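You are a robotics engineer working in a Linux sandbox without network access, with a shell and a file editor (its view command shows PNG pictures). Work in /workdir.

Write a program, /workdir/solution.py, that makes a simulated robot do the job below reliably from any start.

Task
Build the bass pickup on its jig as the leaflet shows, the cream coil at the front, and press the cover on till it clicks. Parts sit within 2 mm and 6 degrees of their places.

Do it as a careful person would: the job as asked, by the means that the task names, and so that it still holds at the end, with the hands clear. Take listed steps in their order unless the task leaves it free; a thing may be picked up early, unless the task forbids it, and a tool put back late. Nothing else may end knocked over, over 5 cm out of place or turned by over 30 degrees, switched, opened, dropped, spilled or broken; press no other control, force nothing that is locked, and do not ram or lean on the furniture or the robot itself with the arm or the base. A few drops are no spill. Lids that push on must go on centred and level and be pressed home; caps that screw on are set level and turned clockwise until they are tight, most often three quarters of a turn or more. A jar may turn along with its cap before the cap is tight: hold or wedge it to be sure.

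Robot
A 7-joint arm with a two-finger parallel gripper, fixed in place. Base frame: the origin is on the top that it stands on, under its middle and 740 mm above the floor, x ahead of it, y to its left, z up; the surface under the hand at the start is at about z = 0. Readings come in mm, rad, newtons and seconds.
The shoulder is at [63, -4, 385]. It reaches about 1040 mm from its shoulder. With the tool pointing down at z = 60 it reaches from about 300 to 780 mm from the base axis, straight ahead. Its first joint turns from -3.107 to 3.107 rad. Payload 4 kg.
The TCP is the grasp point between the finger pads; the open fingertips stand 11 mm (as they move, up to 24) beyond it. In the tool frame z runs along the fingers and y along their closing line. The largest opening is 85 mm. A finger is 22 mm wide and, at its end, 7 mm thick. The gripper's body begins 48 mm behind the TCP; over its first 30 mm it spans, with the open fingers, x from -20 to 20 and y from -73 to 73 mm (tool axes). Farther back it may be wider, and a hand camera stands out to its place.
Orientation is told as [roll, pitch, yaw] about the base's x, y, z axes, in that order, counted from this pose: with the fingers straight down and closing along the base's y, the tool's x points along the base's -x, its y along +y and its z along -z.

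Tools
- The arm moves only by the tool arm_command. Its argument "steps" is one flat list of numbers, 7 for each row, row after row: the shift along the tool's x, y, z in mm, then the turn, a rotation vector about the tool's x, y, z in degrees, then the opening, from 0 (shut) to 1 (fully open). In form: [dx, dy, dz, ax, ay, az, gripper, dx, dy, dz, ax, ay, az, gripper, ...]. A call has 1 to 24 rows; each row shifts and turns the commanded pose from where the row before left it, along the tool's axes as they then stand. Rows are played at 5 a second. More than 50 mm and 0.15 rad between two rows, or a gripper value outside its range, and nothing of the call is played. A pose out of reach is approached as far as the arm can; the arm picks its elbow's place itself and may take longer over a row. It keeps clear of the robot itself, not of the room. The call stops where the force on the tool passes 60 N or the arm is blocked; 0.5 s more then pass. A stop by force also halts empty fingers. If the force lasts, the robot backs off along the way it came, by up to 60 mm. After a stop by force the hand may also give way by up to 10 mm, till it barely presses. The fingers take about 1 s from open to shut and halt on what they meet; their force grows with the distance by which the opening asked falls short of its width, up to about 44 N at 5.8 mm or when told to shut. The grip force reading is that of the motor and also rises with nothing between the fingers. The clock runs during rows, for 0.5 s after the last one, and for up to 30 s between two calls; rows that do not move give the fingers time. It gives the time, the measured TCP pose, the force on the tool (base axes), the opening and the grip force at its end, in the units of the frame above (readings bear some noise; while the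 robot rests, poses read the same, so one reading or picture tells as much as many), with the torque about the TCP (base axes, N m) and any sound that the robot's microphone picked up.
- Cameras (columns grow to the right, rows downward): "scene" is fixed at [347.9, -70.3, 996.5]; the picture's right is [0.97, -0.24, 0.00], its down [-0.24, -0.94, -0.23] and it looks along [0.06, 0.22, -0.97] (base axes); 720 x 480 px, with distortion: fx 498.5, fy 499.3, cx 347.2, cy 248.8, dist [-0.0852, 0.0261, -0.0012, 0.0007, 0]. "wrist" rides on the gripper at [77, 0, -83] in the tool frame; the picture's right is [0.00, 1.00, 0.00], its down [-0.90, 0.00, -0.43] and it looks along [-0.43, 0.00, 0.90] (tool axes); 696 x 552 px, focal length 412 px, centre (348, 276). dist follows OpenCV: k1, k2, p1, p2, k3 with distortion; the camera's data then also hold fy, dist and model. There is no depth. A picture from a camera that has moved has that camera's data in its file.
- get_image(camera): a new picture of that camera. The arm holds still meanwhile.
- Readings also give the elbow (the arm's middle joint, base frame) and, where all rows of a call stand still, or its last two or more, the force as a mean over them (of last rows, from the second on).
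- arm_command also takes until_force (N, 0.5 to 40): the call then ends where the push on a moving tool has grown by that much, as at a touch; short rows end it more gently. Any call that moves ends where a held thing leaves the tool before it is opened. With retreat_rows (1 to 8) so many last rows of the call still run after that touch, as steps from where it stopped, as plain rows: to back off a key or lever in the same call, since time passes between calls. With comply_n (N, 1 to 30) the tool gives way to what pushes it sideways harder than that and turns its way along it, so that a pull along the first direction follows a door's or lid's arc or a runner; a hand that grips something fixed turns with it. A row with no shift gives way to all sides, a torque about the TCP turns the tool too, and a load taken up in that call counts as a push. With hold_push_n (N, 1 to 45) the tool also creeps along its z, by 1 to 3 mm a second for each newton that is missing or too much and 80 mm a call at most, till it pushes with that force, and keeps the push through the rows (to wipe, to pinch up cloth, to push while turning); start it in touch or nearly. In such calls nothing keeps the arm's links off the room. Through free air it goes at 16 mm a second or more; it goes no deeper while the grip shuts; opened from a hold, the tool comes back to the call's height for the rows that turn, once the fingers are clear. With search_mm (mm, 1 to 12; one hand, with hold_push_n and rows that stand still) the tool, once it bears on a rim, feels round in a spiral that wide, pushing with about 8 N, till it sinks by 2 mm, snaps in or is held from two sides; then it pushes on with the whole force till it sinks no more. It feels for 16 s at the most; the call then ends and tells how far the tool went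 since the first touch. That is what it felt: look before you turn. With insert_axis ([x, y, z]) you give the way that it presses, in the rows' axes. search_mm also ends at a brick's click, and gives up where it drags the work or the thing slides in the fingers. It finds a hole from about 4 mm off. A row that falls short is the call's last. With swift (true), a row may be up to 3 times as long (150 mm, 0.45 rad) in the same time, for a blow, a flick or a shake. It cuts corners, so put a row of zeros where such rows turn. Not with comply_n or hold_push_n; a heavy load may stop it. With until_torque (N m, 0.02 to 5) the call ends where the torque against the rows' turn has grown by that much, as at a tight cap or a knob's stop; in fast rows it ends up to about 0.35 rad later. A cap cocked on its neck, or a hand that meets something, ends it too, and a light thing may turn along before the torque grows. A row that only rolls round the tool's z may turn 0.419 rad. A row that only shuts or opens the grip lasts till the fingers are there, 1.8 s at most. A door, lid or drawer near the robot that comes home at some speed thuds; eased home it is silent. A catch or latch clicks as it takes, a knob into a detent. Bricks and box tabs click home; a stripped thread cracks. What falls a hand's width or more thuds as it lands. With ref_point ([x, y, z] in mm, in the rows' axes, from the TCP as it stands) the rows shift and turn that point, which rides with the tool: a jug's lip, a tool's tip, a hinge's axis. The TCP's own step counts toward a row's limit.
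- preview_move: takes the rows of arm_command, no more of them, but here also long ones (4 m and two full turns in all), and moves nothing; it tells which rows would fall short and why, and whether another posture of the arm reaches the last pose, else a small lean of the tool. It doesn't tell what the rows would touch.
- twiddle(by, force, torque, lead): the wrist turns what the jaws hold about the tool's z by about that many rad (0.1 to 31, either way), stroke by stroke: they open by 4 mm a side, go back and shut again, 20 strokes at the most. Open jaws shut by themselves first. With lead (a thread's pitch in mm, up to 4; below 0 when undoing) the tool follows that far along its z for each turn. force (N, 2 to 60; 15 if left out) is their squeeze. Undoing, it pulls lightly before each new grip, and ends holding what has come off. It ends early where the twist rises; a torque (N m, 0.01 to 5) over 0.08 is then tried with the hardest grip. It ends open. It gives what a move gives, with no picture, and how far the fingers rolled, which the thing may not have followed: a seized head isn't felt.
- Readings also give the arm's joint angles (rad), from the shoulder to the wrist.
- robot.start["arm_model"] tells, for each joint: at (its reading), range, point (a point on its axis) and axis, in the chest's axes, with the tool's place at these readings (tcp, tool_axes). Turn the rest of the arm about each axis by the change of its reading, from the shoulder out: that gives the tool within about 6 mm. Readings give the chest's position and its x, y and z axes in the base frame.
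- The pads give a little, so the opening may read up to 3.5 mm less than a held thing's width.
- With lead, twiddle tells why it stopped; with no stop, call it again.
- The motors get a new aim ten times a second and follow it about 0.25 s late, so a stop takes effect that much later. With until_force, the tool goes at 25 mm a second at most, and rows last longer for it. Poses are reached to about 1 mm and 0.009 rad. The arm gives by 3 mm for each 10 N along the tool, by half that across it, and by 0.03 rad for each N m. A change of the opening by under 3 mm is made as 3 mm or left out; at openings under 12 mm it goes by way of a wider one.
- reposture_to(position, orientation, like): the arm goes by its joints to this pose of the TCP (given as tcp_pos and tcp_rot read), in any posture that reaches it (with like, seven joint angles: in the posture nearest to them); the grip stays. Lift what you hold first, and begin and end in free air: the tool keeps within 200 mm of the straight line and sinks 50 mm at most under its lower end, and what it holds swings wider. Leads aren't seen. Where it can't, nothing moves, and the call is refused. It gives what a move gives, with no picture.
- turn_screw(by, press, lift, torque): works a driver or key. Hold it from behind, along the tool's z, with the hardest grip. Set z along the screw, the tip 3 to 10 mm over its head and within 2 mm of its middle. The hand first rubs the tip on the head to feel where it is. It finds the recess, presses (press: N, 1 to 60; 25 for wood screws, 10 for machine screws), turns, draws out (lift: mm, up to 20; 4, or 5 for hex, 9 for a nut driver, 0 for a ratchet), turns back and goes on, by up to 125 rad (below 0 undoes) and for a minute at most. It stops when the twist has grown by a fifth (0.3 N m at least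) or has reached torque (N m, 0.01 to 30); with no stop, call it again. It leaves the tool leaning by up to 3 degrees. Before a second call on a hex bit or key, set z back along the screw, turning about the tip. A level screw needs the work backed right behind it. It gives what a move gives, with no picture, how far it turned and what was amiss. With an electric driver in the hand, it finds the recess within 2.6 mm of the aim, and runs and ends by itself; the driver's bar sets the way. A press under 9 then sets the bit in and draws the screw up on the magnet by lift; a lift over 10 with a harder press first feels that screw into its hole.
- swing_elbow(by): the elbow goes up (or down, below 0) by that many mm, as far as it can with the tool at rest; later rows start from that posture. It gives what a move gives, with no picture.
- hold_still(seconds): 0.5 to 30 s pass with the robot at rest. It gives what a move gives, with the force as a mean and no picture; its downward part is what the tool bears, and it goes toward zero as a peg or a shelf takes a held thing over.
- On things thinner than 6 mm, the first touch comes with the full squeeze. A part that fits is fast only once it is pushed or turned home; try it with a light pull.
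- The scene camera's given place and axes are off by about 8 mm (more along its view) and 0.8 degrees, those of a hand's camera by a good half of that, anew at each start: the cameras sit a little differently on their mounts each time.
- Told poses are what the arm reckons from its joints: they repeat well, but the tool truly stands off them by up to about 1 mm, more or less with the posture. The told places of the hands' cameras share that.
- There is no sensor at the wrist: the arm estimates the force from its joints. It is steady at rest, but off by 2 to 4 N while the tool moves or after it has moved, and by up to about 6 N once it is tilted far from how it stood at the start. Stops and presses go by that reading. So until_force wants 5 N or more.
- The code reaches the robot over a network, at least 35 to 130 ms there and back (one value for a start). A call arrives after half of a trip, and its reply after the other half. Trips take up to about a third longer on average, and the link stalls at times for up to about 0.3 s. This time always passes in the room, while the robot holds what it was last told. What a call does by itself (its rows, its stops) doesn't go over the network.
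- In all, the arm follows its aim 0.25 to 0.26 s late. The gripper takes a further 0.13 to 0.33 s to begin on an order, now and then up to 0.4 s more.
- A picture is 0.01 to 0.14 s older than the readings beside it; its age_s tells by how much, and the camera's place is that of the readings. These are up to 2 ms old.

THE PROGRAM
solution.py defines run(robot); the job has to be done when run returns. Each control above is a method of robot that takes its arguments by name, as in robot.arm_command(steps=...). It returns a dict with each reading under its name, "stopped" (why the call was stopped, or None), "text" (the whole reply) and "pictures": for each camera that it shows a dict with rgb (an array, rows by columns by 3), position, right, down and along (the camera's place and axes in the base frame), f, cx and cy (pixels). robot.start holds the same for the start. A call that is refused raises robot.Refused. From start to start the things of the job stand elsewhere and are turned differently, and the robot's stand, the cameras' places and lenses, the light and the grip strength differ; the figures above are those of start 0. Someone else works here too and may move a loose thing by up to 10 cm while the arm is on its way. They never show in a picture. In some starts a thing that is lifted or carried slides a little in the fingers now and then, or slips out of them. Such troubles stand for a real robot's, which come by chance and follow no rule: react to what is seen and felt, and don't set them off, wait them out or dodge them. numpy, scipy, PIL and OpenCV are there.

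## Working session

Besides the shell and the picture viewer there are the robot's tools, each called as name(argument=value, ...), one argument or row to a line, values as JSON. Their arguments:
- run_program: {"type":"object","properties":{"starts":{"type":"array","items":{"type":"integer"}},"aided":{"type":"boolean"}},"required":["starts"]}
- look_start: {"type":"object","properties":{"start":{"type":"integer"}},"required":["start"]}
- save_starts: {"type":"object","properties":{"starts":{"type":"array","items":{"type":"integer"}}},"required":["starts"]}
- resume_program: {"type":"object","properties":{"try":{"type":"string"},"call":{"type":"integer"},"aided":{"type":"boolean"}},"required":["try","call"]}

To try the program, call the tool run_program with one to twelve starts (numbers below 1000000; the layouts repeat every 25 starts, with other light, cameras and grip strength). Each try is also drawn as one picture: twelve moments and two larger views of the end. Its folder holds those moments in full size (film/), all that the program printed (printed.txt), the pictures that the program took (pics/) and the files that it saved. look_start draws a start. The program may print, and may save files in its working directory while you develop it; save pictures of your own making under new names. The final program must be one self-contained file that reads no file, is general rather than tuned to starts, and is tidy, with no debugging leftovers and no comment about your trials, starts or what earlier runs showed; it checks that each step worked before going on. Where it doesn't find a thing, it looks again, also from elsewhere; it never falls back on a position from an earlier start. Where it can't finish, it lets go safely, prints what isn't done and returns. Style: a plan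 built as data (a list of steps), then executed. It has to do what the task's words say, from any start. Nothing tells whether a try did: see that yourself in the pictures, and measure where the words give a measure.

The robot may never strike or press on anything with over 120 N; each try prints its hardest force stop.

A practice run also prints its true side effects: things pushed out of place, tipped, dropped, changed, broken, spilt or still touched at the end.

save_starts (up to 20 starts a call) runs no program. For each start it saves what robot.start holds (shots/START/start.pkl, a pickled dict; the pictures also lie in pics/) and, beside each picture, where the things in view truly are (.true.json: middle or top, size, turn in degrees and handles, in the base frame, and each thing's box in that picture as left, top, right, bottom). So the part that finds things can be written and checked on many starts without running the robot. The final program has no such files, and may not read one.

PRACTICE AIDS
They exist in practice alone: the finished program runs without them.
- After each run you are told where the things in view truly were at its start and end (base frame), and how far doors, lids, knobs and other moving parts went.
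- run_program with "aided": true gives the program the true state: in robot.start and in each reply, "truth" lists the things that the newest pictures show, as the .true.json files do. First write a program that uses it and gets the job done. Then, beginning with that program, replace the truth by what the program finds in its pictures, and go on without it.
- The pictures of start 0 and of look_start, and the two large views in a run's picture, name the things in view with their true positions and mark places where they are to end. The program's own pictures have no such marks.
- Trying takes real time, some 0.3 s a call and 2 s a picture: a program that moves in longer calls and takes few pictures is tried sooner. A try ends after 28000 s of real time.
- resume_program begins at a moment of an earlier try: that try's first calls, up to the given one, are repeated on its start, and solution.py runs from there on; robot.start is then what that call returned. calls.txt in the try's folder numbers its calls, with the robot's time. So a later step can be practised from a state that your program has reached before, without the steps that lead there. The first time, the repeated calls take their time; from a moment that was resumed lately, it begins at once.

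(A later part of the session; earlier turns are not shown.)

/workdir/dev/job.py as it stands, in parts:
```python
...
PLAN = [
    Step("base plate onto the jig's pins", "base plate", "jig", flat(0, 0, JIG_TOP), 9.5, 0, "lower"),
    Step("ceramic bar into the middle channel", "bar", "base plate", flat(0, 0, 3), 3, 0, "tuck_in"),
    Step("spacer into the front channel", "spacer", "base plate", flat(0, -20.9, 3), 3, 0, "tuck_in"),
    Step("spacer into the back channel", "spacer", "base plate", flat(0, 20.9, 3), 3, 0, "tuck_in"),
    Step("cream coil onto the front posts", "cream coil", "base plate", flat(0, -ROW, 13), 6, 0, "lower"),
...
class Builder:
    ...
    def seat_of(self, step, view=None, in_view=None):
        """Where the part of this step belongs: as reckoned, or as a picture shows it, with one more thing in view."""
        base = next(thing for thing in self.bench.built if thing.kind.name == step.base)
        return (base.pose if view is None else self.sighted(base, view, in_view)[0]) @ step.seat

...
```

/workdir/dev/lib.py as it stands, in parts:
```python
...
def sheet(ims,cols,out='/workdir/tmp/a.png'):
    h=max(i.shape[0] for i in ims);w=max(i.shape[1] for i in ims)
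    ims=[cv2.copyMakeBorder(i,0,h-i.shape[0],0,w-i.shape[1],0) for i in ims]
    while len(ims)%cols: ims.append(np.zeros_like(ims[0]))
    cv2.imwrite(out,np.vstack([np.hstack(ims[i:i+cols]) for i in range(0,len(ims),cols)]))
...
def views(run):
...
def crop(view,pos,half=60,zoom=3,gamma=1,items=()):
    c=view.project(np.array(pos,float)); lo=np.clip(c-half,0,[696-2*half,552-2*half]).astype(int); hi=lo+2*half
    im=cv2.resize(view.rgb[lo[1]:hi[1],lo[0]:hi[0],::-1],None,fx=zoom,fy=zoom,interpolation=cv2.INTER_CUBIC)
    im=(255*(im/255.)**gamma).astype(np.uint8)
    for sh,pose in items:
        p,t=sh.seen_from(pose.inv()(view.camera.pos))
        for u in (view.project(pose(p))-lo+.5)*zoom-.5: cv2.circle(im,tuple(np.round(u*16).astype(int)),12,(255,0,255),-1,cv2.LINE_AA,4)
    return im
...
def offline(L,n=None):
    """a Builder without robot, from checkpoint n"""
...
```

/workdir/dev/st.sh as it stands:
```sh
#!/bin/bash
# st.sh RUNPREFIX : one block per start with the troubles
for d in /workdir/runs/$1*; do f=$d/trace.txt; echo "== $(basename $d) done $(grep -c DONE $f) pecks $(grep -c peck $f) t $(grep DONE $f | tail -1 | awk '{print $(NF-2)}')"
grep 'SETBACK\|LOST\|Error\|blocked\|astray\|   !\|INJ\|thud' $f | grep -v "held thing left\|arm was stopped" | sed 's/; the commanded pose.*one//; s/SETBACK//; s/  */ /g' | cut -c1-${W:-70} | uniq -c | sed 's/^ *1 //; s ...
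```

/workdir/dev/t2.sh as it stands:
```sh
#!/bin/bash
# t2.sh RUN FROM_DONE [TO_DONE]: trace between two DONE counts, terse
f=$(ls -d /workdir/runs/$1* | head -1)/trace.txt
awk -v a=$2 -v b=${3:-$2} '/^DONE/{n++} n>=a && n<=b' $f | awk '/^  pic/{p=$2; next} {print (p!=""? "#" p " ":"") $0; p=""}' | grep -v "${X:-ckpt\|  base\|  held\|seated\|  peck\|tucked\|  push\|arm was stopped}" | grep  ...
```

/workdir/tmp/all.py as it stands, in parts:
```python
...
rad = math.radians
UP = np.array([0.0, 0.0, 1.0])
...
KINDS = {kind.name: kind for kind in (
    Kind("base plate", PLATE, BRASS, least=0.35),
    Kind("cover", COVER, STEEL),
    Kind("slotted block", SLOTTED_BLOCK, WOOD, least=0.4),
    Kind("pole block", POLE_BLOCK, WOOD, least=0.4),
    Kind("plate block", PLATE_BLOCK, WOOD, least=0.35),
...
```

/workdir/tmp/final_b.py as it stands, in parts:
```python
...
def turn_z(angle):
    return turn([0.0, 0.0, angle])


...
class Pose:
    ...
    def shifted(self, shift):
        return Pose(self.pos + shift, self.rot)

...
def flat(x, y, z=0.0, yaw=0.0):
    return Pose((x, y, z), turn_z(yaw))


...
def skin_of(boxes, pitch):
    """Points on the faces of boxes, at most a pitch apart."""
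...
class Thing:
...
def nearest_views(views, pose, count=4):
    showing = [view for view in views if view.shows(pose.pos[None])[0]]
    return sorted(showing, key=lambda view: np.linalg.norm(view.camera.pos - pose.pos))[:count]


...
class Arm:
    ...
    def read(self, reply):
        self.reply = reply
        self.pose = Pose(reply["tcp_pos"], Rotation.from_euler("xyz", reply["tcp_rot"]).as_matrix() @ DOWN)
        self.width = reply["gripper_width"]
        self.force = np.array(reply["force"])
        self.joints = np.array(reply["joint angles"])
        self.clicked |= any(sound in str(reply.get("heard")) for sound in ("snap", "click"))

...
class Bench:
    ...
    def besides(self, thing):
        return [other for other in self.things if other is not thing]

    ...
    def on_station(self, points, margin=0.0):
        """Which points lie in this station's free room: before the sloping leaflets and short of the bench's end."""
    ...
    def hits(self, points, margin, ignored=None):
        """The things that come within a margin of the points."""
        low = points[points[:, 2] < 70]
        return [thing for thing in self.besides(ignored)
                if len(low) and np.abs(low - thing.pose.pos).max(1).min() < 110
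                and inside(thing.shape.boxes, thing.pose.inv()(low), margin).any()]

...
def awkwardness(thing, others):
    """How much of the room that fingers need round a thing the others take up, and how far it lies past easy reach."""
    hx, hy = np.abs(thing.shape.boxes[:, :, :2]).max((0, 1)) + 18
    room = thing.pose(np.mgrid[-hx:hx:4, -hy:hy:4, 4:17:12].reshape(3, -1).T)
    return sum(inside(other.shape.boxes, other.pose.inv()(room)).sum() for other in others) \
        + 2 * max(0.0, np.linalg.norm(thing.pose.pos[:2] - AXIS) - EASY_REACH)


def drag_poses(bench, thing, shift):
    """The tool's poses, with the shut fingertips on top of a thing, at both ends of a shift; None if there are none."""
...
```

run_program(
  starts=[110,312,313,314,315,316,317,318,319,320,321,322],
  aided=true,
)

```text
start 110: the program ran to its end; ended at 492 s after 249 calls; force stops 0; side effects: none; picture: runs/046_start110/film.png
truly, at the start (base frame, mm): pickup base plate middle [537.0, -445.0, 10.0], turned 74.0 degrees; ceramic bar middle [553.0, -65.0, 14.0], turned -31.0 degrees; maple spacer middle [535.0, -94.0, 14.0], turned -31.0 degrees; cream coil middle [805.0, -240.0, 6.0], turned -28.0 degrees; maple spacer middle [570.0, -36.0, 14.0], turned -31.0 degrees; black coil middle [669.0, -165.0, 6.0], turned -29.0 degrees; pole piece middle [501.0, -325.0, 12.0], turned -175.0 degrees; pole piece middle [380.0, -256.0, 12.0], turned 174.0 degrees; pole piece middle [448.0, -365.0, 12.0], turned -143.0 degrees; pole piece middle [728.0, -240.0, 12.0], turned 27.0 degrees; pole piece middle [503.0, -283.0, 12.0], turned 41.0 degrees; pole piece middle [681.0, -272.0, 12.0], turned -41.0 degrees; pole piece middle [480.0, 21.0, 12.0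], turned -8.0 degrees; pole piece middle [480.0, -352.0, 12.0], turned 27.0 degrees; pickup cover middle [767.0, -377.0, 12.0], turned -38.0 degrees; slotted block middle [553.0, -65.0, 6.0], turned -31.0 degrees
truly, at the end (base frame, mm): pickup base plate middle [601.0, -276.0, 36.0], turned 135.0 degrees; ceramic bar middle [602.0, -277.0, 34.0], turned -45.0 degrees; cream coil middle [593.0, -284.0, 45.0], turned -45.0 degrees; black coil middle [610.0, -268.0, 45.0], turned -45.0 degrees; pole piece middle [600.0, -291.0, 41.0], turned -147.0 degrees; pole piece middle [616.0, -274.0, 41.0], turned -162.0 degrees; pole piece middle [603.0, -261.0, 41.0], turned -115.0 degrees; pole piece middle [613.0, -304.0, 41.0], turned 35.0 degrees; pole piece middle [587.0, -277.0, 41.0], turned 64.0 degrees; pole piece middle [574.0, -264.0, 41.0], turned -34.0 degrees; pole piece middle [630.0, -288.0, 41.0], turned -32.0 degrees; pole piece middle [590.0, -247.0, 41.0], turned 51.0 degrees; pickup cover middle [601.0, -276.0, 41.0], turned -45.0 degrees; plate block middle [629.0, -407.0, 8.0], turned -29.0 degrees; pole block middle [455.0, -173.0, 8.0], turned -45.0 degrees; slotted block middle [553.0, -65.0, 6.0], turned -31.0 degrees
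The pickup is built.

start 312: the program ran to its end; ended at 535 s after 263 calls; force stops 0; side effects: none; picture: runs/046_start312/film.png
truly, at the start (base frame, mm): pickup base plate middle [723.0, -547.0, 10.0], turned -156.0 degrees; ceramic bar middle [664.0, -138.0, 5.0], turned -29.0 degrees; maple spacer middle [505.0, -104.0, 14.0], turned -55.0 degrees; cream coil middle [817.0, -290.0, 6.0], turned -48.0 degrees; maple spacer middle [560.0, -65.0, 14.0], turned -55.0 degrees; black coil middle [700.0, -249.0, 6.0], turned -45.0 degrees; pole piece middle [613.0, -410.0, 12.0], turned -106.0 degrees; pole piece middle [488.0, -338.0, 12.0], turned -23.0 degrees; pole piece middle [453.0, -346.0, 12.0], turned -168.0 degrees; pole piece middle [561.0, -347.0, 12.0], turned 41.0 degrees; pole piece middle [651.0, -197.0, 12.0], turned 142.0 degrees; pole piece middle [516.0, -390.0, 12.0], turned 168.0 degrees; pole piece middle [558.0, -397.0, 12.0], turned -100.0 degrees; pole piece middle [602.0, -164.0, 12.0], turned -12.0 degrees; pickup cover middle [737.0, -380.0, 12.0], turned -33.0 degrees; pole block middle [455.0, -173.0, 8.0], turned -45.0 degrees
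truly, at the end (base frame, mm): pickup base plate middle [602.0, -276.0, 36.0], turned -45.0 degrees; ceramic bar middle [602.0, -276.0, 34.0], turned -45.0 degrees; cream coil middle [594.0, -284.0, 45.0], turned -45.0 degrees; black coil middle [610.0, -267.0, 45.0], turned -45.0 degrees; pole piece middle [603.0, -261.0, 41.0], turned -79.0 degrees; pole piece middle [590.0, -247.0, 41.0], turned -11.0 degrees; pole piece middle [630.0, -288.0, 41.0], turned -134.0 degrees; pole piece middle [573.0, -264.0, 41.0], turned 64.0 degrees; pole piece middle [587.0, -277.0, 41.0], turned 146.0 degrees; pole piece middle [617.0, -274.0, 41.0], turned -161.0 degrees; pole piece middle [614.0, -304.0, 41.0], turned -71.0 degrees; pole piece middle [600.0, -291.0, 41.0], turned 1.0 degrees; pickup cover middle [602.0, -276.0, 41.0], turned -45.0 degrees; pole block middle [455.0, -173.0, 8.0], turned -45.0 degrees; slotted block middle [533.0, -85.0, 6.0], turned -55.0 degrees; plate block middle [690.0, -454.0, 8.0], turned -26.0 degrees
The pickup is built.

start 313: the program ran to its end; ended at 500 s after 248 calls; force stops 0; side effects: none; picture: runs/046_start313/film.png
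truly, at the start (base frame, mm): pickup base plate middle [581.0, -469.0, 10.0], turned -89.0 degrees; ceramic bar middle [442.0, -294.0, 5.0], turned -29.0 degrees; maple spacer middle [508.0, -97.0, 14.0], turned -47.0 degrees; cream coil middle [756.0, -286.0, 6.0], turned -45.0 degrees; maple spacer middle [558.0, -50.0, 14.0], turned -47.0 degrees; black coil middle [599.0, -138.0, 6.0], turned -151.0 degrees; pole piece middle [377.0, -198.0, 12.0], turned 50.0 degrees; pole piece middle [454.0, -93.0, 12.0], turned 76.0 degrees; pole piece middle [377.0, -288.0, 12.0], turned 59.0 degrees; pole piece middle [459.0, -255.0, 12.0], turned -151.0 degrees; pole piece middle [687.0, -213.0, 12.0], turned -53.0 degrees; pole piece middle [658.0, -188.0, 12.0], turned -14.0 degrees; pole piece middle [528.0, -344.0, 12.0], turned 104.0 degrees; pole piece middle [710.0, -192.0, 12.0], turned 78.0 degrees; pickup cover middle [722.0, -387.0, 12.0], turned -59.0 degrees; slotted block middle [533.0, -73.0, 6.0], turned -47.0 degrees
truly, at the end (base frame, mm): pickup base plate middle [601.0, -276.0, 36.0], turned -45.0 degrees; ceramic bar middle [601.0, -277.0, 34.0], turned -45.0 degrees; cream coil middle [593.0, -284.0, 45.0], turned -45.0 degrees; maple spacer middle [616.0, -262.0, 34.0], turned -45.0 degrees; black coil middle [609.0, -268.0, 45.0], turned 135.0 degrees; pole piece middle [629.0, -288.0, 41.0], turned 63.0 degrees; pole piece middle [616.0, -275.0, 41.0], turned 34.0 degrees; pole piece middle [602.0, -261.0, 41.0], turned 84.0 degrees; pole piece middle [589.0, -248.0, 41.0], turned 173.0 degrees; pole piece middle [600.0, -291.0, 41.0], turned -34.0 degrees; pole piece middle [586.0, -278.0, 41.0], turned 2.0 degrees; pole piece middle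 [573.0, -264.0, 41.0], turned 134.0 degrees; pole piece middle [613.0, -304.0, 41.0], turned 78.0 degrees; pickup cover middle [601.0, -276.0, 41.0], turned -45.0 degrees; pole block middle [455.0, -173.0, 8.0], turned -45.0 degrees; slotted block middle [533.0, -73.0, 6.0], turned -47.0 degrees
The pickup is built.

start 314: the program ran to its end; ended at 548 s after 265 calls; force stops 0; side effects: none; picture: runs/046_start314/film.png
truly, at the start (base frame, mm): pickup base plate middle [601.0, -437.0, 10.0], turned 47.0 degrees; ceramic bar middle [506.0, -393.0, 5.0], turned -117.0 degrees; maple spacer middle [567.0, -128.0, 14.0], turned -33.0 degrees; cream coil middle [876.0, -329.0, 6.0], turned 87.0 degrees; maple spacer middle [604.0, -71.0, 14.0], turned -33.0 degrees; black coil middle [717.0, -200.0, 6.0], turned -117.0 degrees; pole piece middle [461.0, -360.0, 12.0], turned 78.0 degrees; pole piece middle [417.0, -272.0, 12.0], turned -107.0 degrees; pole piece middle [497.0, -300.0, 12.0], turned 104.0 degrees; pole piece middle [349.0, -246.0, 12.0], turned 149.0 degrees; pole piece middle [775.0, -303.0, 12.0], turned -99.0 degrees; pole piece middle [627.0, -184.0, 12.0], turned -27.0 degrees; pole piece middle [670.0, -161.0, 12.0], turned -91.0 degrees; pole piece middle [559.0, -358.0, 12.0], turned -79.0 degrees; pickup cover middle [765.0, -395.0, 12.0], turned -50.0 degrees; thumb screw middle [359.0, -139.0, 20.0], turned -45.0 degrees
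truly, at the end (base frame, mm): pickup base plate middle [636.0, -312.0, 36.0], turned 135.0 degrees; ceramic bar middle [636.0, -312.0, 34.0], turned -45.0 degrees; cream coil middle [628.0, -320.0, 45.0], turned 135.0 degrees; black coil middle [644.0, -303.0, 45.0], turned 135.0 degrees; pole piece middle [638.0, -296.0, 41.0], turned 112.0 degrees; pole piece middle [651.0, -310.0, 41.0], turned -79.0 degrees; pole piece middle [648.0, -340.0, 41.0], turned 156.0 degrees; pole piece middle [665.0, -323.0, 41.0], turned 169.0 degrees; pole piece middle [635.0, -327.0, 41.0], turned -103.0 degrees; pole piece middle [622.0, -313.0, 41.0], turned -30.0 degrees; pole piece middle [624.0, -283.0, 41.0], turned -101.0 degrees; pole piece middle [608.0, -299.0, 41.0], turned -47.0 degrees; pickup cover middle [636.0, -312.0, 41.0], turned -45.0 degrees; pole block middle [491.0, -208.0, 8.0], turned -45.0 degrees; plate block middle [725.0, -470.0, 8.0], turned -45.0 degrees; slotted block middle [585.0, -99.0, 6.0], turned -33.0 degrees
The pickup is built.

start 315: the program ran to its end; ended at 519 s after 260 calls; force stops 0; side effects: none; picture: runs/046_start315/film.png
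truly, at the start (base frame, mm): pickup base plate middle [477.0, -260.0, 21.0], turned 39.0 degrees; ceramic bar middle [646.0, -123.0, 5.0], turned -43.0 degrees; maple spacer middle [519.0, -109.0, 14.0], turned -41.0 degrees; cream coil middle [785.0, -277.0, 6.0], turned -55.0 degrees; maple spacer middle [564.0, -58.0, 14.0], turned -41.0 degrees; black coil middle [692.0, -222.0, 6.0], turned 130.0 degrees; pole piece middle [284.0, -285.0, 12.0], turned 159.0 degrees; pole piece middle [668.0, -258.0, 12.0], turned 98.0 degrees; pole piece middle [422.0, -340.0, 12.0], turned -7.0 degrees; pole piece middle [494.0, 35.0, 12.0], turned -127.0 degrees; pole piece middle [719.0, -506.0, 12.0], turned 127.0 degrees; pole piece middle [581.0, -379.0, 12.0], turned 78.0 degrees; pole piece middle [371.0, -306.0, 12.0], turned -42.0 degrees; pole piece middle [734.0, -199.0, 12.0], turned -64.0 degrees; pickup cover middle [760.0, -374.0, 12.0], turned -49.0 degrees; leaflet middle [434.0, 278.0, 133.0], turned -45.0 degrees
truly, at the end (base frame, mm): pickup base plate middle [601.0, -276.0, 36.0], turned 135.0 degrees; ceramic bar middle [601.0, -277.0, 34.0], turned -45.0 degrees; cream coil middle [592.0, -284.0, 45.0], turned -45.0 degrees; black coil middle [609.0, -268.0, 45.0], turned 135.0 degrees; pole piece middle [616.0, -274.0, 41.0], turned -165.0 degrees; pole piece middle [572.0, -264.0, 41.0], turned 39.0 degrees; pole piece middle [613.0, -304.0, 41.0], turned 16.0 degrees; pole piece middle [629.0, -288.0, 41.0], turned -141.0 degrees; pole piece middle [602.0, -261.0, 41.0], turned 79.0 degrees; pole piece middle [586.0, -277.0, 41.0], turned 101.0 degrees; pole piece middle [589.0, -248.0, 41.0], turned -14.0 degrees; pole piece middle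 [599.0, -291.0, 41.0], turned -56.0 degrees; pickup cover middle [601.0, -276.0, 41.0], turned -45.0 degrees; pole block middle [455.0, -172.0, 8.0], turned -45.0 degrees; slotted block middle [542.0, -83.0, 6.0], turned -41.0 degrees; plate block middle [689.0, -435.0, 8.0], turned -45.0 degrees
The pickup is built.

start 316: the program ran to its end; ended at 1063 s after 508 calls; force stops 0; side effects: none; picture: runs/046_start316/film.png
truly, at the start (base frame, mm): pickup base plate middle [523.0, -327.0, 16.0], turned 159.0 degrees; ceramic bar middle [769.0, -247.0, 5.0], turned 151.0 degrees; maple spacer middle [491.0, -119.0, 14.0], turned -43.0 degrees; cream coil middle [841.0, -328.0, 6.0], turned -169.0 degrees; maple spacer middle [537.0, -69.0, 14.0], turned -43.0 degrees; black coil middle [657.0, -202.0, 6.0], turned 87.0 degrees; pole piece middle [494.0, 30.0, 12.0], turned -22.0 degrees; pole piece middle [718.0, -270.0, 12.0], turned -94.0 degrees; pole piece middle [515.0, 1.0, 12.0], turned 143.0 degrees; pole piece middle [567.0, -167.0, 12.0], turned -27.0 degrees; pole piece middle [446.0, -400.0, 12.0], turned 27.0 degrees; pole piece middle [413.0, -247.0, 12.0], turned -31.0 degrees; pole piece middle [623.0, -128.0, 12.0], turned -108.0 degrees; pole piece middle [616.0, -37.0, 12.0], turned 8.0 degrees; pickup cover middle [737.0, -376.0, 12.0], turned -62.0 degrees; pole block middle [455.0, -173.0, 8.0], turned -45.0 degrees
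truly, at the end (base frame, mm): pickup base plate middle [601.0, -276.0, 36.0], turned -45.0 degrees; ceramic bar middle [601.0, -276.0, 34.0], turned 135.0 degrees; cream coil middle [593.0, -284.0, 45.0], turned 135.0 degrees; black coil middle [610.0, -268.0, 45.0], turned 135.0 degrees; pole piece middle [630.0, -288.0, 41.0], turned -33.0 degrees; pole piece middle [587.0, -278.0, 41.0], turned -100.0 degrees; pole piece middle [616.0, -275.0, 41.0], turned 137.0 degrees; pole piece middle [573.0, -264.0, 41.0], turned -11.0 degrees; pole piece middle [589.0, -248.0, 41.0], turned 59.0 degrees; pole piece middle [613.0, -304.0, 41.0], turned -17.0 degrees; pole piece middle [600.0, -291.0, 41.0], turned -123.0 degrees; pole piece middle [603.0, -261.0, 41.0], turned 2.0 degrees; pickup cover middle [601.0, -276.0, 41.0], turned -45.0 degrees; pole block middle [455.0, -173.0, 8.0], turned -45.0 degrees; plate block middle [689.0, -435.0, 8.0], turned -45.0 degrees; slotted block middle [514.0, -94.0, 6.0], turned -43.0 degrees
The pickup is built.

start 317: the program ran to its end; ended at 534 s after 277 calls; force stops 0; side effects: none; picture: runs/046_start317/film.png
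truly, at the start (base frame, mm): pickup base plate middle [620.0, -435.0, 10.0], turned -34.0 degrees; ceramic bar middle [626.0, -129.0, 5.0], turned -150.0 degrees; maple spacer middle [519.0, -115.0, 14.0], turned -45.0 degrees; cream coil middle [769.0, -292.0, 6.0], turned 147.0 degrees; maple spacer middle [567.0, -66.0, 14.0], turned -45.0 degrees; black coil middle [677.0, -171.0, 6.0], turned -171.0 degrees; pole piece middle [507.0, -348.0, 12.0], turned -50.0 degrees; pole piece middle [360.0, -301.0, 12.0], turned 44.0 degrees; pole piece middle [443.0, -264.0, 12.0], turned 165.0 degrees; pole piece middle [533.0, 13.0, 12.0], turned -79.0 degrees; pole piece middle [469.0, -283.0, 12.0], turned -150.0 degrees; pole piece middle [352.0, -253.0, 12.0], turned 160.0 degrees; pole piece middle [554.0, -101.0, 21.0], turned 140.0 degrees; pole piece middle [467.0, -338.0, 12.0], turned -52.0 degrees; pickup cover middle [769.0, -396.0, 12.0], turned -46.0 degrees; pole block middle [455.0, -173.0, 8.0], turned -45.0 degrees
truly, at the end (base frame, mm): pickup base plate middle [602.0, -276.0, 36.0], turned 135.0 degrees; ceramic bar middle [602.0, -276.0, 34.0], turned 135.0 degrees; cream coil middle [593.0, -284.0, 45.0], turned 135.0 degrees; black coil middle [610.0, -268.0, 45.0], turned 135.0 degrees; pole piece middle [573.0, -264.0, 41.0], turned -29.0 degrees; pole piece middle [604.0, -261.0, 41.0], turned 79.0 degrees; pole piece middle [613.0, -304.0, 41.0], turned 170.0 degrees; pole piece middle [630.0, -288.0, 41.0], turned -98.0 degrees; pole piece middle [586.0, -277.0, 41.0], turned -146.0 degrees; pole piece middle [617.0, -274.0, 41.0], turned 171.0 degrees; pole piece middle [590.0, -247.0, 41.0], turned 130.0 degrees; pole piece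 middle [600.0, -291.0, 41.0], turned -27.0 degrees; pickup cover middle [602.0, -276.0, 41.0], turned -45.0 degrees; pole block middle [455.0, -173.0, 8.0], turned -45.0 degrees; slotted block middle [543.0, -91.0, 6.0], turned -45.0 degrees; plate block middle [711.0, -449.0, 8.0], turned -54.0 degrees
The pickup is built.

start 318: the program ran to its end; ended at 522 s after 257 calls; force stops 0; side effects: none; picture: runs/046_start318/film.png
truly, at the start (base frame, mm): pickup base plate middle [689.0, -494.0, 21.0], turned 162.0 degrees; ceramic bar middle [594.0, -173.0, 5.0], turned 155.0 degrees; maple spacer middle [513.0, -118.0, 14.0], turned -44.0 degrees; cream coil middle [787.0, -294.0, 6.0], turned -31.0 degrees; maple spacer middle [561.0, -69.0, 14.0], turned -44.0 degrees; black coil middle [687.0, -228.0, 6.0], turned -42.0 degrees; pole piece middle [676.0, -162.0, 12.0], turned 19.0 degrees; pole piece middle [373.0, -193.0, 12.0], turned 34.0 degrees; pole piece middle [682.0, -249.0, 12.0], turned 83.0 degrees; pole piece middle [713.0, -154.0, 12.0], turned -11.0 degrees; pole piece middle [728.0, -207.0, 12.0], turned 175.0 degrees; pole piece middle [606.0, -432.0, 12.0], turned 117.0 degrees; pole piece middle [436.0, -322.0, 12.0], turned -158.0 degrees; pole piece middle [658.0, -95.0, 12.0], turned -116.0 degrees; pickup cover middle [727.0, -356.0, 12.0], turned -44.0 degrees; slotted block middle [537.0, -94.0, 6.0], turned -44.0 degrees
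truly, at the end (base frame, mm): pickup base plate middle [601.0, -276.0, 36.0], turned -45.0 degrees; ceramic bar middle [601.0, -276.0, 34.0], turned 135.0 degrees; maple spacer middle [586.0, -291.0, 34.0], turned -45.0 degrees; cream coil middle [593.0, -284.0, 45.0], turned -45.0 degrees; maple spacer middle [617.0, -262.0, 34.0], turned -45.0 degrees; black coil middle [609.0, -268.0, 45.0], turned -46.0 degrees; pole piece middle [586.0, -277.0, 41.0], turned 10.0 degrees; pole piece middle [629.0, -288.0, 41.0], turned 45.0 degrees; pole piece middle [573.0, -264.0, 41.0], turned 84.0 degrees; pole piece middle [589.0, -247.0, 41.0], turned -12.0 degrees; pole piece middle [599.0, -291.0, 41.0], turned 171.0 degrees; pole piece middle [613.0, -304.0, 41.0], turned 146.0 degrees; pole piece middle [602.0, -261.0, 41.0], turned -143.0 degrees; pole piece middle [616.0, -274.0, 41.0], turned -113.0 degrees; pickup cover middle [601.0, -276.0, 41.0], turned -45.0 degrees; pole block middle [455.0, -173.0, 8.0], turned -45.0 degrees
The pickup is built.

start 319: the program ran to its end; ended at 592 s after 288 calls; force stops 0; side effects: none; picture: runs/046_start319/film.png
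truly, at the start (base frame, mm): pickup base plate middle [855.0, -357.0, 20.0], turned 111.0 degrees; ceramic bar middle [426.0, -311.0, 5.0], turned -179.0 degrees; maple spacer middle [511.0, -118.0, 14.0], turned -44.0 degrees; cream coil middle [839.0, -310.0, 6.0], turned -65.0 degrees; maple spacer middle [559.0, -70.0, 14.0], turned -44.0 degrees; black coil middle [734.0, -253.0, 6.0], turned -55.0 degrees; pole piece middle [730.0, -174.0, 12.0], turned -44.0 degrees; pole piece middle [483.0, -344.0, 12.0], turned 166.0 degrees; pole piece middle [704.0, -139.0, 12.0], turned 103.0 degrees; pole piece middle [690.0, -190.0, 12.0], turned 64.0 degrees; pole piece middle [358.0, -263.0, 12.0], turned 40.0 degrees; pole piece middle [626.0, -151.0, 12.0], turned -28.0 degrees; pole piece middle [520.0, -365.0, 12.0], turned 163.0 degrees; pole piece middle [650.0, -187.0, 12.0], turned -102.0 degrees; pickup cover middle [745.0, -394.0, 12.0], turned -53.0 degrees
truly, at the end (base frame, mm): pickup base plate middle [601.0, -276.0, 36.0], turned 135.0 degrees; ceramic bar middle [601.0, -277.0, 34.0], turned 135.0 degrees; cream coil middle [592.0, -284.0, 45.0], turned -45.0 degrees; black coil middle [609.0, -268.0, 45.0], turned -46.0 degrees; pole piece middle [603.0, -261.0, 41.0], turned -50.0 degrees; pole piece middle [589.0, -248.0, 41.0], turned -160.0 degrees; pole piece middle [616.0, -274.0, 41.0], turned 101.0 degrees; pole piece middle [599.0, -291.0, 41.0], turned 59.0 degrees; pole piece middle [629.0, -288.0, 41.0], turned 59.0 degrees; pole piece middle [613.0, -304.0, 41.0], turned -19.0 degrees; pole piece middle [586.0, -278.0, 41.0], turned -170.0 degrees; pole piece middle [572.0, -264.0, 41.0], turned -87.0 degrees; pickup cover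 middle [601.0, -276.0, 41.0], turned -45.0 degrees; pole block middle [455.0, -173.0, 8.0], turned -45.0 degrees; slotted block middle [535.0, -94.0, 6.0], turned -44.0 degrees; plate block middle [689.0, -435.0, 8.0], turned -45.0 degrees
The pickup is built.

start 320: the program ran to its end; ended at 648 s after 253 calls; force stops 0; side effects: none; picture: runs/046_start320/film.png
truly, at the start (base frame, mm): pickup base plate middle [87.0, -468.0, 10.0], turned -102.0 degrees; ceramic bar middle [352.0, -431.0, 5.0], turned 168.0 degrees; maple spacer middle [264.0, -327.0, 14.0], turned -92.0 degrees; cream coil middle [396.0, -708.0, 6.0], turned -114.0 degrees; maple spacer middle [332.0, -330.0, 14.0], turned -92.0 degrees; black coil middle [319.0, -579.0, 6.0], turned 92.0 degrees; pole piece middle [19.0, -283.0, 12.0], turned 166.0 degrees; pole piece middle [388.0, -314.0, 12.0], turned 78.0 degrees; pole piece middle [393.0, -514.0, 12.0], turned -158.0 degrees; pole piece middle [96.0, -338.0, 12.0], turned -121.0 degrees; pole piece middle [471.0, -318.0, 12.0], turned -42.0 degrees; pole piece middle [304.0, -623.0, 12.0], turned 65.0 degrees; pole piece middle [390.0, -555.0, 12.0], turned 57.0 degrees; pole piece middle [63.0, -657.0, 12.0], turned 177.0 degrees; pickup cover middle [305.0, -728.0, 12.0], turned -88.0 degrees; slotted block middle [298.0, -328.0, 6.0], turned -92.0 degrees
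truly, at the end (base frame, mm): pickup base plate middle [230.0, -520.0, 36.0], turned -90.0 degrees; ceramic bar middle [230.0, -520.0, 34.0], turned 90.0 degrees; maple spacer middle [209.0, -520.0, 34.0], turned -90.0 degrees; cream coil middle [297.0, -575.0, 6.0], turned -89.0 degrees; maple spacer middle [251.0, -520.0, 34.0], turned -90.0 degrees; black coil middle [320.0, -579.0, 6.0], turned 93.0 degrees; pole piece middle [19.0, -283.0, 12.0], turned 166.0 degrees; pole piece middle [388.0, -314.0, 12.0], turned 78.0 degrees; pole piece middle [393.0, -514.0, 12.0], turned -158.0 degrees; pole piece middle [96.0, -338.0, 12.0], turned -121.0 degrees; pole piece middle [471.0, -318.0, 12.0], turned -42.0 degrees; pole piece middle [301.0, -637.0, 5.0], turned -10.0 degrees; pole piece middle [390.0, -555.0, 12.0], turned 57.0 degrees; pole piece middle [63.0, -657.0, 12.0], turned 177.0 degrees; pickup cover middle [305.0, -728.0, 12.0], turned -88.0 degrees; pole block middle [200.0, -344.0, 8.0], turned -90.0 degrees
Not done: cream coil onto the front posts; black coil onto the back posts; pole piece into hole 1 of the cream coil; pole piece into hole 2 of the cream coil; pole piece into hole 3 of the cream coil; pole piece into hole 4 of the cream coil; pole piece into hole 1 of the black coil; pole piece into hole 2 of the black coil; pole piece into hole 3 of the black coil; pole piece into hole 4 of the black coil; cover on till it clicks

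start 321: the program ran to its end; ended at 516 s after 258 calls; force stops 0; side effects: none; picture: runs/046_start321/film.png
truly, at the start (base frame, mm): pickup base plate middle [344.0, 501.0, 21.0], turned 20.0 degrees; ceramic bar middle [133.0, 641.0, 5.0], turned -166.0 degrees; maple spacer middle [-23.0, 382.0, 14.0], turned 46.0 degrees; cream coil middle [248.0, 667.0, 6.0], turned 140.0 degrees; maple spacer middle [-72.0, 429.0, 14.0], turned 46.0 degrees; black coil middle [45.0, 516.0, 6.0], turned 58.0 degrees; pole piece middle [222.0, 380.0, 12.0], turned 132.0 degrees; pole piece middle [191.0, 266.0, 12.0], turned 92.0 degrees; pole piece middle [24.0, 444.0, 12.0], turned 132.0 degrees; pole piece middle [45.0, 580.0, 12.0], turned 75.0 degrees; pole piece middle [185.0, 402.0, 12.0], turned -61.0 degrees; pole piece middle [85.0, 225.0, 12.0], turned -100.0 degrees; pole piece middle [225.0, 326.0, 12.0], turned -94.0 degrees; pole piece middle [-17.0, 338.0, 12.0], turned 33.0 degrees; pickup cover middle [191.0, 588.0, 12.0], turned -145.0 degrees; plate block middle [299.0, 523.0, 8.0], turned 10.0 degrees
truly, at the end (base frame, mm): pickup base plate middle [134.0, 460.0, 36.0], turned 45.0 degrees; ceramic bar middle [133.0, 460.0, 34.0], turned -135.0 degrees; cream coil middle [142.0, 451.0, 45.0], turned 45.0 degrees; black coil middle [126.0, 468.0, 45.0], turned 45.0 degrees; pole piece middle [149.0, 458.0, 41.0], turned 126.0 degrees; pole piece middle [132.0, 475.0, 41.0], turned 102.0 degrees; pole piece middle [135.0, 445.0, 41.0], turned 86.0 degrees; pole piece middle [162.0, 472.0, 41.0], turned 65.0 degrees; pole piece middle [122.0, 431.0, 41.0], turned -57.0 degrees; pole piece middle [146.0, 488.0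, 41.0], turned -119.0 degrees; pole piece middle [105.0, 448.0, 41.0], turned -78.0 degrees; pole piece middle [119.0, 461.0, 41.0], turned -29.0 degrees; pickup cover middle [134.0, 460.0, 41.0], turned -135.0 degrees; plate block middle [299.0, 523.0, 8.0], turned 10.0 degrees; pole block middle [31.0, 314.0, 8.0], turned 45.0 degrees; slotted block middle [-47.0, 405.0, 6.0], turned 46.0 degrees
The pickup is built.

start 322: the program ran to its end; ended at 516 s after 262 calls; force stops 0; side effects: none; picture: runs/046_start322/film.png
truly, at the start (base frame, mm): pickup base plate middle [535.0, -421.0, 10.0], turned -121.0 degrees; ceramic bar middle [542.0, -120.0, 14.0], turned -45.0 degrees; maple spacer middle [518.0, -144.0, 14.0], turned -45.0 degrees; cream coil middle [849.0, -313.0, 6.0], turned -38.0 degrees; maple spacer middle [567.0, -97.0, 14.0], turned -45.0 degrees; black coil middle [684.0, -221.0, 6.0], turned -42.0 degrees; pole piece middle [495.0, -312.0, 12.0], turned 61.0 degrees; pole piece middle [665.0, -105.0, 12.0], turned 30.0 degrees; pole piece middle [600.0, -50.0, 12.0], turned -19.0 degrees; pole piece middle [654.0, -157.0, 12.0], turned 76.0 degrees; pole piece middle [713.0, -151.0, 12.0], turned 176.0 degrees; pole piece middle [731.0, -320.0, 12.0], turned -132.0 degrees; pole piece middle [604.0, -197.0, 12.0], turned -118.0 degrees; pole piece middle [734.0, -271.0, 12.0], turned -146.0 degrees; pickup cover middle [792.0, -368.0, 12.0], turned 165.0 degrees; leaflet middle [434.0, 278.0, 133.0], turned -45.0 degrees
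truly, at the end (base frame, mm): pickup base plate middle [601.0, -276.0, 36.0], turned -45.0 degrees; ceramic bar middle [602.0, -276.0, 34.0], turned -45.0 degrees; cream coil middle [593.0, -285.0, 45.0], turned -45.0 degrees; black coil middle [610.0, -268.0, 45.0], turned -45.0 degrees; pole piece middle [586.0, -278.0, 41.0], turned 78.0 degrees; pole piece middle [617.0, -275.0, 41.0], turned 10.0 degrees; pole piece middle [630.0, -288.0, 41.0], turned -33.0 degrees; pole piece middle [600.0, -291.0, 41.0], turned 56.0 degrees; pole piece middle [603.0, -261.0, 41.0], turned 168.0 degrees; pole piece middle [590.0, -248.0, 41.0], turned -122.0 degrees; pole piece middle [573.0, -264.0, 41.0], turned -123.0 degrees; pole piece middle [614.0, -305.0, 41.0], turned -141.0 degrees; pickup cover middle [601.0, -276.0, 41.0], turned 135.0 degrees; slotted block middle [542.0, -121.0, 6.0], turned -45.0 degrees; pole block middle [455.0, -173.0, 8.0], turned -45.0 degrees; plate block middle [689.0, -435.0, 8.0], turned -45.0 degrees
The pickup is built.
```

```bash
cd /workdir && N=30 dev/st.sh 046; S="pole\|tray\|block\|cover" dev/t2.sh 046_start320 4 | head -70
```

```text
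== 046_start110 done 15 pecks 12 t 491.2

== 046_start312 done 15 pecks 13 t 533.8

== 046_start313 done 15 pecks 13 t 498.7

== 046_start314 done 15 pecks 13 t 546.6

== 046_start315 done 15 pecks 13 t 518.3

== 046_start316 done 15 pecks 12 t 1061.6
7  no base plate is in sight;LOST cream coil [ 835.18 -328.97 48.95] [ 825.3 -330.3 74.3];LOST cream coil [ 830.55 -329.43 57. ] [ 811.7 -336.6 80.5];LOST cream coil [ 811.16 -335.95 48.69] [ 801.9 -340.6 70.2];
== 046_start317 done 15 pecks 26 t 532.8

== 046_start318 done 15 pecks 12 t 520.8

== 046_start319 done 15 pecks 12 t 590.9
LOST pole piece [ 729.65 -174.57 56.45] [ 729.7 -174.7 84.4];
== 046_start320 done 4 pecks 1 t 236.7
LOST spacer [ 331.38 -328.97 64.96] [ 331.5 -328.6 90. ];LOST cream coil [ 297.74 -586.58 100. ] [ 219.2 -509.7 97.7];13  no way to grasp the cream coil;
== 046_start321 done 15 pecks 12 t 514.9

== 046_start322 done 15 pecks 13 t 514.5

DONE spacer into the back channel 236.7 call 114
#37 again cream coil [((0.8), '(395.8 -707.5 -1.1 | 0 0 66.0)', ), ((0.3), '(392.0 -716.1 -1.1 | 0 0 65.9)', )]
take cream coil tool (400.2 -697.7 27.2 | 0 16.0 66.0) 22.6 35 T
 shut (-0.2 -0.4 0.1 | 0.1 0 -0.2) 22.4 32.7
 ! 121 253.7 stopped in row 9: the held thing left the tool [] {}
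 short stopped in row 9: the held thing left the tool [ 1.0 -0.8 17.11] [-1.0 0.8 0.1 1.8 -0.1 0.2 -0.24]
LOST cream coil [ 297.7 -586.5 100. ] [ 219.2 -509.7 97.7]
 stock cream coil 0.8 (296.8 -574.4 -0.6 | 0 0 -89.3)
 stock black coil 0.7 (320.5 -578.6 -0.5 | 0 0 -87.3)
 stock lying pole 0.6 (301.1 -636.8 -0.4 | 0 0 79.8)
!! no way to grasp the cream coil
 stock cream coil 0.8 (296.7 -574.6 -0.7 | 0 0 -89.4)
 stock black coil 0.7 (320.4 -578.7 -0.8 | 0 0 -87.4)
 stock lying pole 0.6 (300.8 -637.0 -1.1 | 0 0 80.2)
drag None None None
!! no way to grasp the cream coil
 stock cream coil 0.8 (296.9 -574.6 -0.9 | 0 0 -89.3)
 stock black coil 0.7 (320.6 -578.6 -0.8 | 0 0 -87.3)
 stock lying pole 0.5 (302.1 -636.9 -1.0 | 0 0 85.5)
drag None None None
!! no way to grasp the cream coil
 stock cream coil 0.9 (296.9 -574.7 -0.5 | 0 0 -89.4)
 stock black coil 0.7 (320.6 -578.7 -0.4 | 0 0 -87.4)
 stock lying pole 0.6 (301.2 -636.9 -0.6 | 0 0 80.2)
drag None None None
!! no way to grasp the cream coil
 stock cream coil 0.9 (296.7 -574.7 -0.7 | 0 0 -89.3)
 stock black coil 0.7 (320.4 -578.7 -0.7 | 0 0 -87.4)
 stock lying pole 0.6 (300.9 -637.0 -0.7 | 0 0 80.9)
drag None None None
!! no way to grasp the cream coil
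 stock cream coil 0.8 (296.6 -574.6 -0.7 | 0 0 -89.4)
 stock black coil 0.7 (320.4 -578.6 -0.9 | 0 0 -87.4)
 stock lying pole 0.6 (301.0 -636.7 -1.0 | 0 0 80.6)
drag None None None
!! no way to grasp the cream coil
 stock cream coil 0.8 (296.7 -574.5 -0.5 | 0 0 -89.3)
 stock black coil 0.7 (320.4 -578.6 -0.5 | 0 0 -87.3)
 stock lying pole 0.6 (301.1 -636.7 -0.5 | 0 0 79.6)
drag None None None
!! no way to grasp the cream coil
 stock cream coil 0.9 (296.6 -574.7 -0.3 | 0 0 -89.4)
 stock black coil 0.7 (320.3 -578.8 -0.4 | 0 0 -87.4)
 stock lying pole 0.6 (300.8 -636.9 -0.4 | 0 0 80.3)
drag None None None
!! no way to grasp the cream coil
 stock cream coil 0.9 (296.8 -574.7 0 | 0 0 -89.3)
 stock black coil 0.7 (320.4 -578.7 0 | 0 0 -87.3)
 stock lying pole 0.6 (300.9 -636.6 -0.4 | 0 0 79.8)
drag None None None
!! no way to grasp the cream coil
 stock cream coil 0.8 (296.9 -574.6 -0.2 | 0 0 -89.3)
 stock black coil 0.7 (320.6 -578.7 -0.4 | 0 0 -87.4)
 stock lying pole 0.6 (301.0 -636.7 -0.8 | 0 0 80.1)
drag None None None
!! no way to grasp the cream coil
 stock cream coil 0.8 (296.8 -574.6 -0.7 | 0 0 -89.3)
 stock black coil 0.7 (320.6 -578.6 -0.6 | 0 0 -87.3)
 stock lying pole 0.6 (301.2 -636.9 -0.6 | 0 0 80.2)
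drag None None None
!! no way to grasp the cream coil
 stock cream coil 0.8 (296.8 -574.6 -0.7 | 0 0 -89.3)
 stock black coil 0.7 (320.5 -578.6 -0.7 | 0 0 -87.4)
 stock lying pole 0.6 (301.1 -636.7 -0.8 | 0 0 80.4)
drag None None None
!! no way to grasp the cream coil
 stock cream coil 0.8 (296.6 -574.6 -0.7 | 0 0 -89.4)
 stock black coil 0.7 (320.3 -578.6 -0.7 | 0 0 -87.4)
 stock lying pole 0.6 (300.8 -636.7 -0.7 | 0 0 79.8)
drag None None None
```

```bash
cd /workdir && cat > tmp/t.py <<'EOF'
exec(open('/workdir/dev/lib.py').read())
V,L=views('046_start320')
b,step,s=offline(L,sorted(int(p.split('_')[-1][:-4]) for p in glob.glob(L[0]['run']+'/state_*.pkl'))[-1])
B=b.bench
B.built.append(Thing(KINDS['spacer'],b.seat_of(PLAN[3])))
B.loose=[t for t in B.loose if 'coil' not in t.kind.name and np.linalg.norm(t.pose.pos[:2]-(304,-623))>8]
c=Thing(KINDS['cream coil'],flat(296.8,-574.6,-.5,rad(-89.3))); k=Thing(KINDS['black coil'],flat(320.5,-578.6,-.5,rad(-87.3))); p=Thing(KINDS['lying pole piece'],flat(301,-636.8,-.5,rad(80)))
B.loose+=[c,k,p]
pickle.dump(None,open('/dev/null','wb'))
others=B.besides(c)
print('awk',awkwardness(c,others))
for mover in (c,k):
  body = mover.pose(skin_of(mover.shape.boxes, 4.0) * 0.9) + 2 * UP
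  for heading, distance in itertools.product(range(0, 360, 30), (14, 28, 56)):
    shift = turn_z(mover.pose.yaw + rad(heading)) @ (distance, 0, 0)
    after = Thing(mover.kind, mover.pose.shifted(shift))
    hit=[h.kind.name for gone in range(distance,0,-7) for h in B.hits(body + shift * gone / distance, 0, mover)]
    if not hit:
        left=awkwardness(after, others) if mover is c else awkwardness(c,[after if o is mover else o for o in others])
        print(mover.kind.name,heading,distance,B.on_station(body+shift,10).all(),left,drag_poses(B,mover,shift) is not None)
V2,L2=views('046_start316')
sheet([crop(V[39],(300,-590,0),110,2),crop(V[41],(300,-590,0),110,2)]+[crop(v,(523,-327,10),110,2) for v in nearest_views(V2[:21],flat(523,-327))],3)
EOF
python tmp/t.py; S="pole\|tray\|block\|cover\|coil\|bar\|spacer" dev/t2.sh 046_start316 0 | head -30;  S="pole\|tray\|block\|cover" dev/t2.sh 046_start316 4 | head -50
```

```text
awk 153.0
cream coil 180 14 True 156.0 True
cream coil 180 28 True 157.0 True
cream coil 180 56 True 135.0 True
cream coil 210 14 True 169.0 True
cream coil 330 14 True 147.0 True
black coil 0 14 True 151.0 True
black coil 0 28 True 139.0 True
black coil 0 56 True 111.0 True
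black coil 30 14 True 111.0 True
black coil 30 28 True 75.0 True
black coil 30 56 True 70.0 True
black coil 60 14 True 88.0 True
black coil 60 28 True 70.0 True
black coil 60 56 True 70.0 True
black coil 90 14 True 81.0 True
black coil 90 28 True 70.0 True
black coil 90 56 True 70.0 True
black coil 120 14 True 89.0 True
black coil 120 28 True 70.0 True
black coil 120 56 True 70.0 True
black coil 150 14 True 117.0 True
black coil 150 28 True 87.0 True
black coil 150 56 True 70.0 True
black coil 180 14 True 151.0 True
black coil 180 28 True 155.0 True
black coil 180 56 True 129.0 True
#0 find jig (605.3 -274.6 0 | 0 0 134.9) 0.8997290297020071 (0 -0.4 0.6 | -0.2 -0.1 0)
#19 jig (601.7 -276.2 0.3 | -0.1 -0.1 -44.9) 0.8505792014689325 mount (0.8 0.3 0.8 | -0.2 0 -0.2) leaflet (-5.9 227.0 0 
 press [-0.1 -0.7 1.36] [-1. 0.6 6.5]
felt 0.5598349926978556 0.9005463312803994
 again (601.7 -276.2 0.8 | -0.1 -0.2 -44.9) 0.8450170521939646
leaflet (-33.9 227.1 -0.2 | 0.1 0.2 -0.1)
!! no base plate is in sight
!! no base plate is in sight
!! no base plate is in sight
!! no base plate is in sight
!! no base plate is in sight
!! no base plate is in sight
!! no base plate is in sight
#115 stock base plate 0.7 (524.4 -327.2 7.2 | -6.7 2.9 158.7)
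#116 again base plate [((0.7), '(524.4 -327.6 7.3 | -6.8 2.9 158.7)', )]
take base plate tool (518.4 -340.2 26.0 | -3.0 -6.8 69.1) 81.4 85 T
 shut (0.2 0.6 0.3 | 0 0.1 0) 81.6 37.3
DONE spacer into the back channel 663.4 call 299
#128 again cream coil [((0.8), '(841.7 -327.7 1.8 | 0 0 10.9)', ), ((0.3), '(832.2 -329.5 1.8 | 0 0 10.9)', )]
take cream coil tool (835.1 -328.9 30.2 | 0 32.0 -169.0) 22.6 35 F
 shut (-0.2 0.3 1.0 | -0.1 0 0) 22.4 36.4
 ! 305 675.7 stopped in row 7: the held thing left the tool [] {}
 short stopped in row 7: the held thing left the tool [ 5.5 1.6 -9.33] [-0.6 1.4 -0.3 0.5 -0.1 0.7 0.89]
LOST cream coil [ 835.1 -328.9 48.95] [ 825.3 -330.3 74.3]
 stock black coil 0.7 (658.2 -201.8 1.2 | 0 0 87.3)
 stock cream coil 0.8 (840.2 -325.5 1.2 | 0 0 21.8)
#133 again cream coil [((0.8), '(839.7 -325.7 1.2 | 0 0 21.7)', ), ((0.3), '(848.6 -322.2 1.2 | 0 0 21.7)', )]
take cream coil tool (830.5 -329.4 29.0 | 0 40.0 -158.2) 22.6 35 F
 shut (0.6 0.4 0.2 | -0.2 0 0) 22.4 36.2
 ! 321 704.3 stopped in row 8: the held thing left the tool [] {}
 short stopped in row 8: the held thing left the tool [-0.9 0 0.51] [-0.7 1.4 -0.4 0.5 -0.2 0.8 1.27]
LOST cream coil [ 830.5 -329.4 57. ] [ 811.7 -336.6 80.5]
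 stock black coil 0.7 (658.2 -201.8 1.2 | 0 0 87.3)
 stock cream coil 0.8 (820.7 -331.4 2.3 | 0 0 40.9)
#138 again cream coil [((0.8), '(819.9 -331.4 2.2 | 0 0 40.8)', )]
take cream coil tool (811.1 -335.9 30.0 | 0 40.0 -153.1) 22.6 41 F
 shut (-0.7 0 -0.1 | 0 -0.2 0.1) 22.4 37.3
 ! 337 734.6 stopped in row 7: the held thing left the tool [] {}
 short stopped in row 7: the held thing left the tool [ 7.9 4.1 -10.57] [-0.7 1.5 -0.4 0.4 -0.3 0.9 1.38]
LOST cream coil [ 811.1 -335.9 48.69] [ 801.9 -340.6 70.2]
 stock black coil 0.7 (658.2 -201.8 1.2 | 0 0 87.3)
 stock cream coil 0.8 (817.7 -329.1 1.8 | 0 0 44.3)
#143 again cream coil [((0.8), '(817.2 -329.1 1.8 | 0 0 44.3)', )]
take cream coil tool (810.9 -331.2 30.3 | 0 32.0 -161.7) 22.6 48 F
 shut (-0.6 -0.2 1.1 | -0.1 0 0) 22.4 37.3
aside (531.1 -375.2 0.8 | 0 0 -98.5)
 down [ 0.2 0 0.74] [ 2.5 -1.3 -1.1]
#145 again cream coil [((0.8), '(530.8 -375.4 0.9 | 0 0 82.0)', ), ((0.4), '(532.3 -364.8 0.9 | 0 0 82.0)', )]
take cream coil tool (530.8 -375.4 27.1 | 0 0 82.0) 22.6 35 T
 shut (-0.7 -0.6 -0.5 | 0 -0.1 0) 22.4 36.7
```

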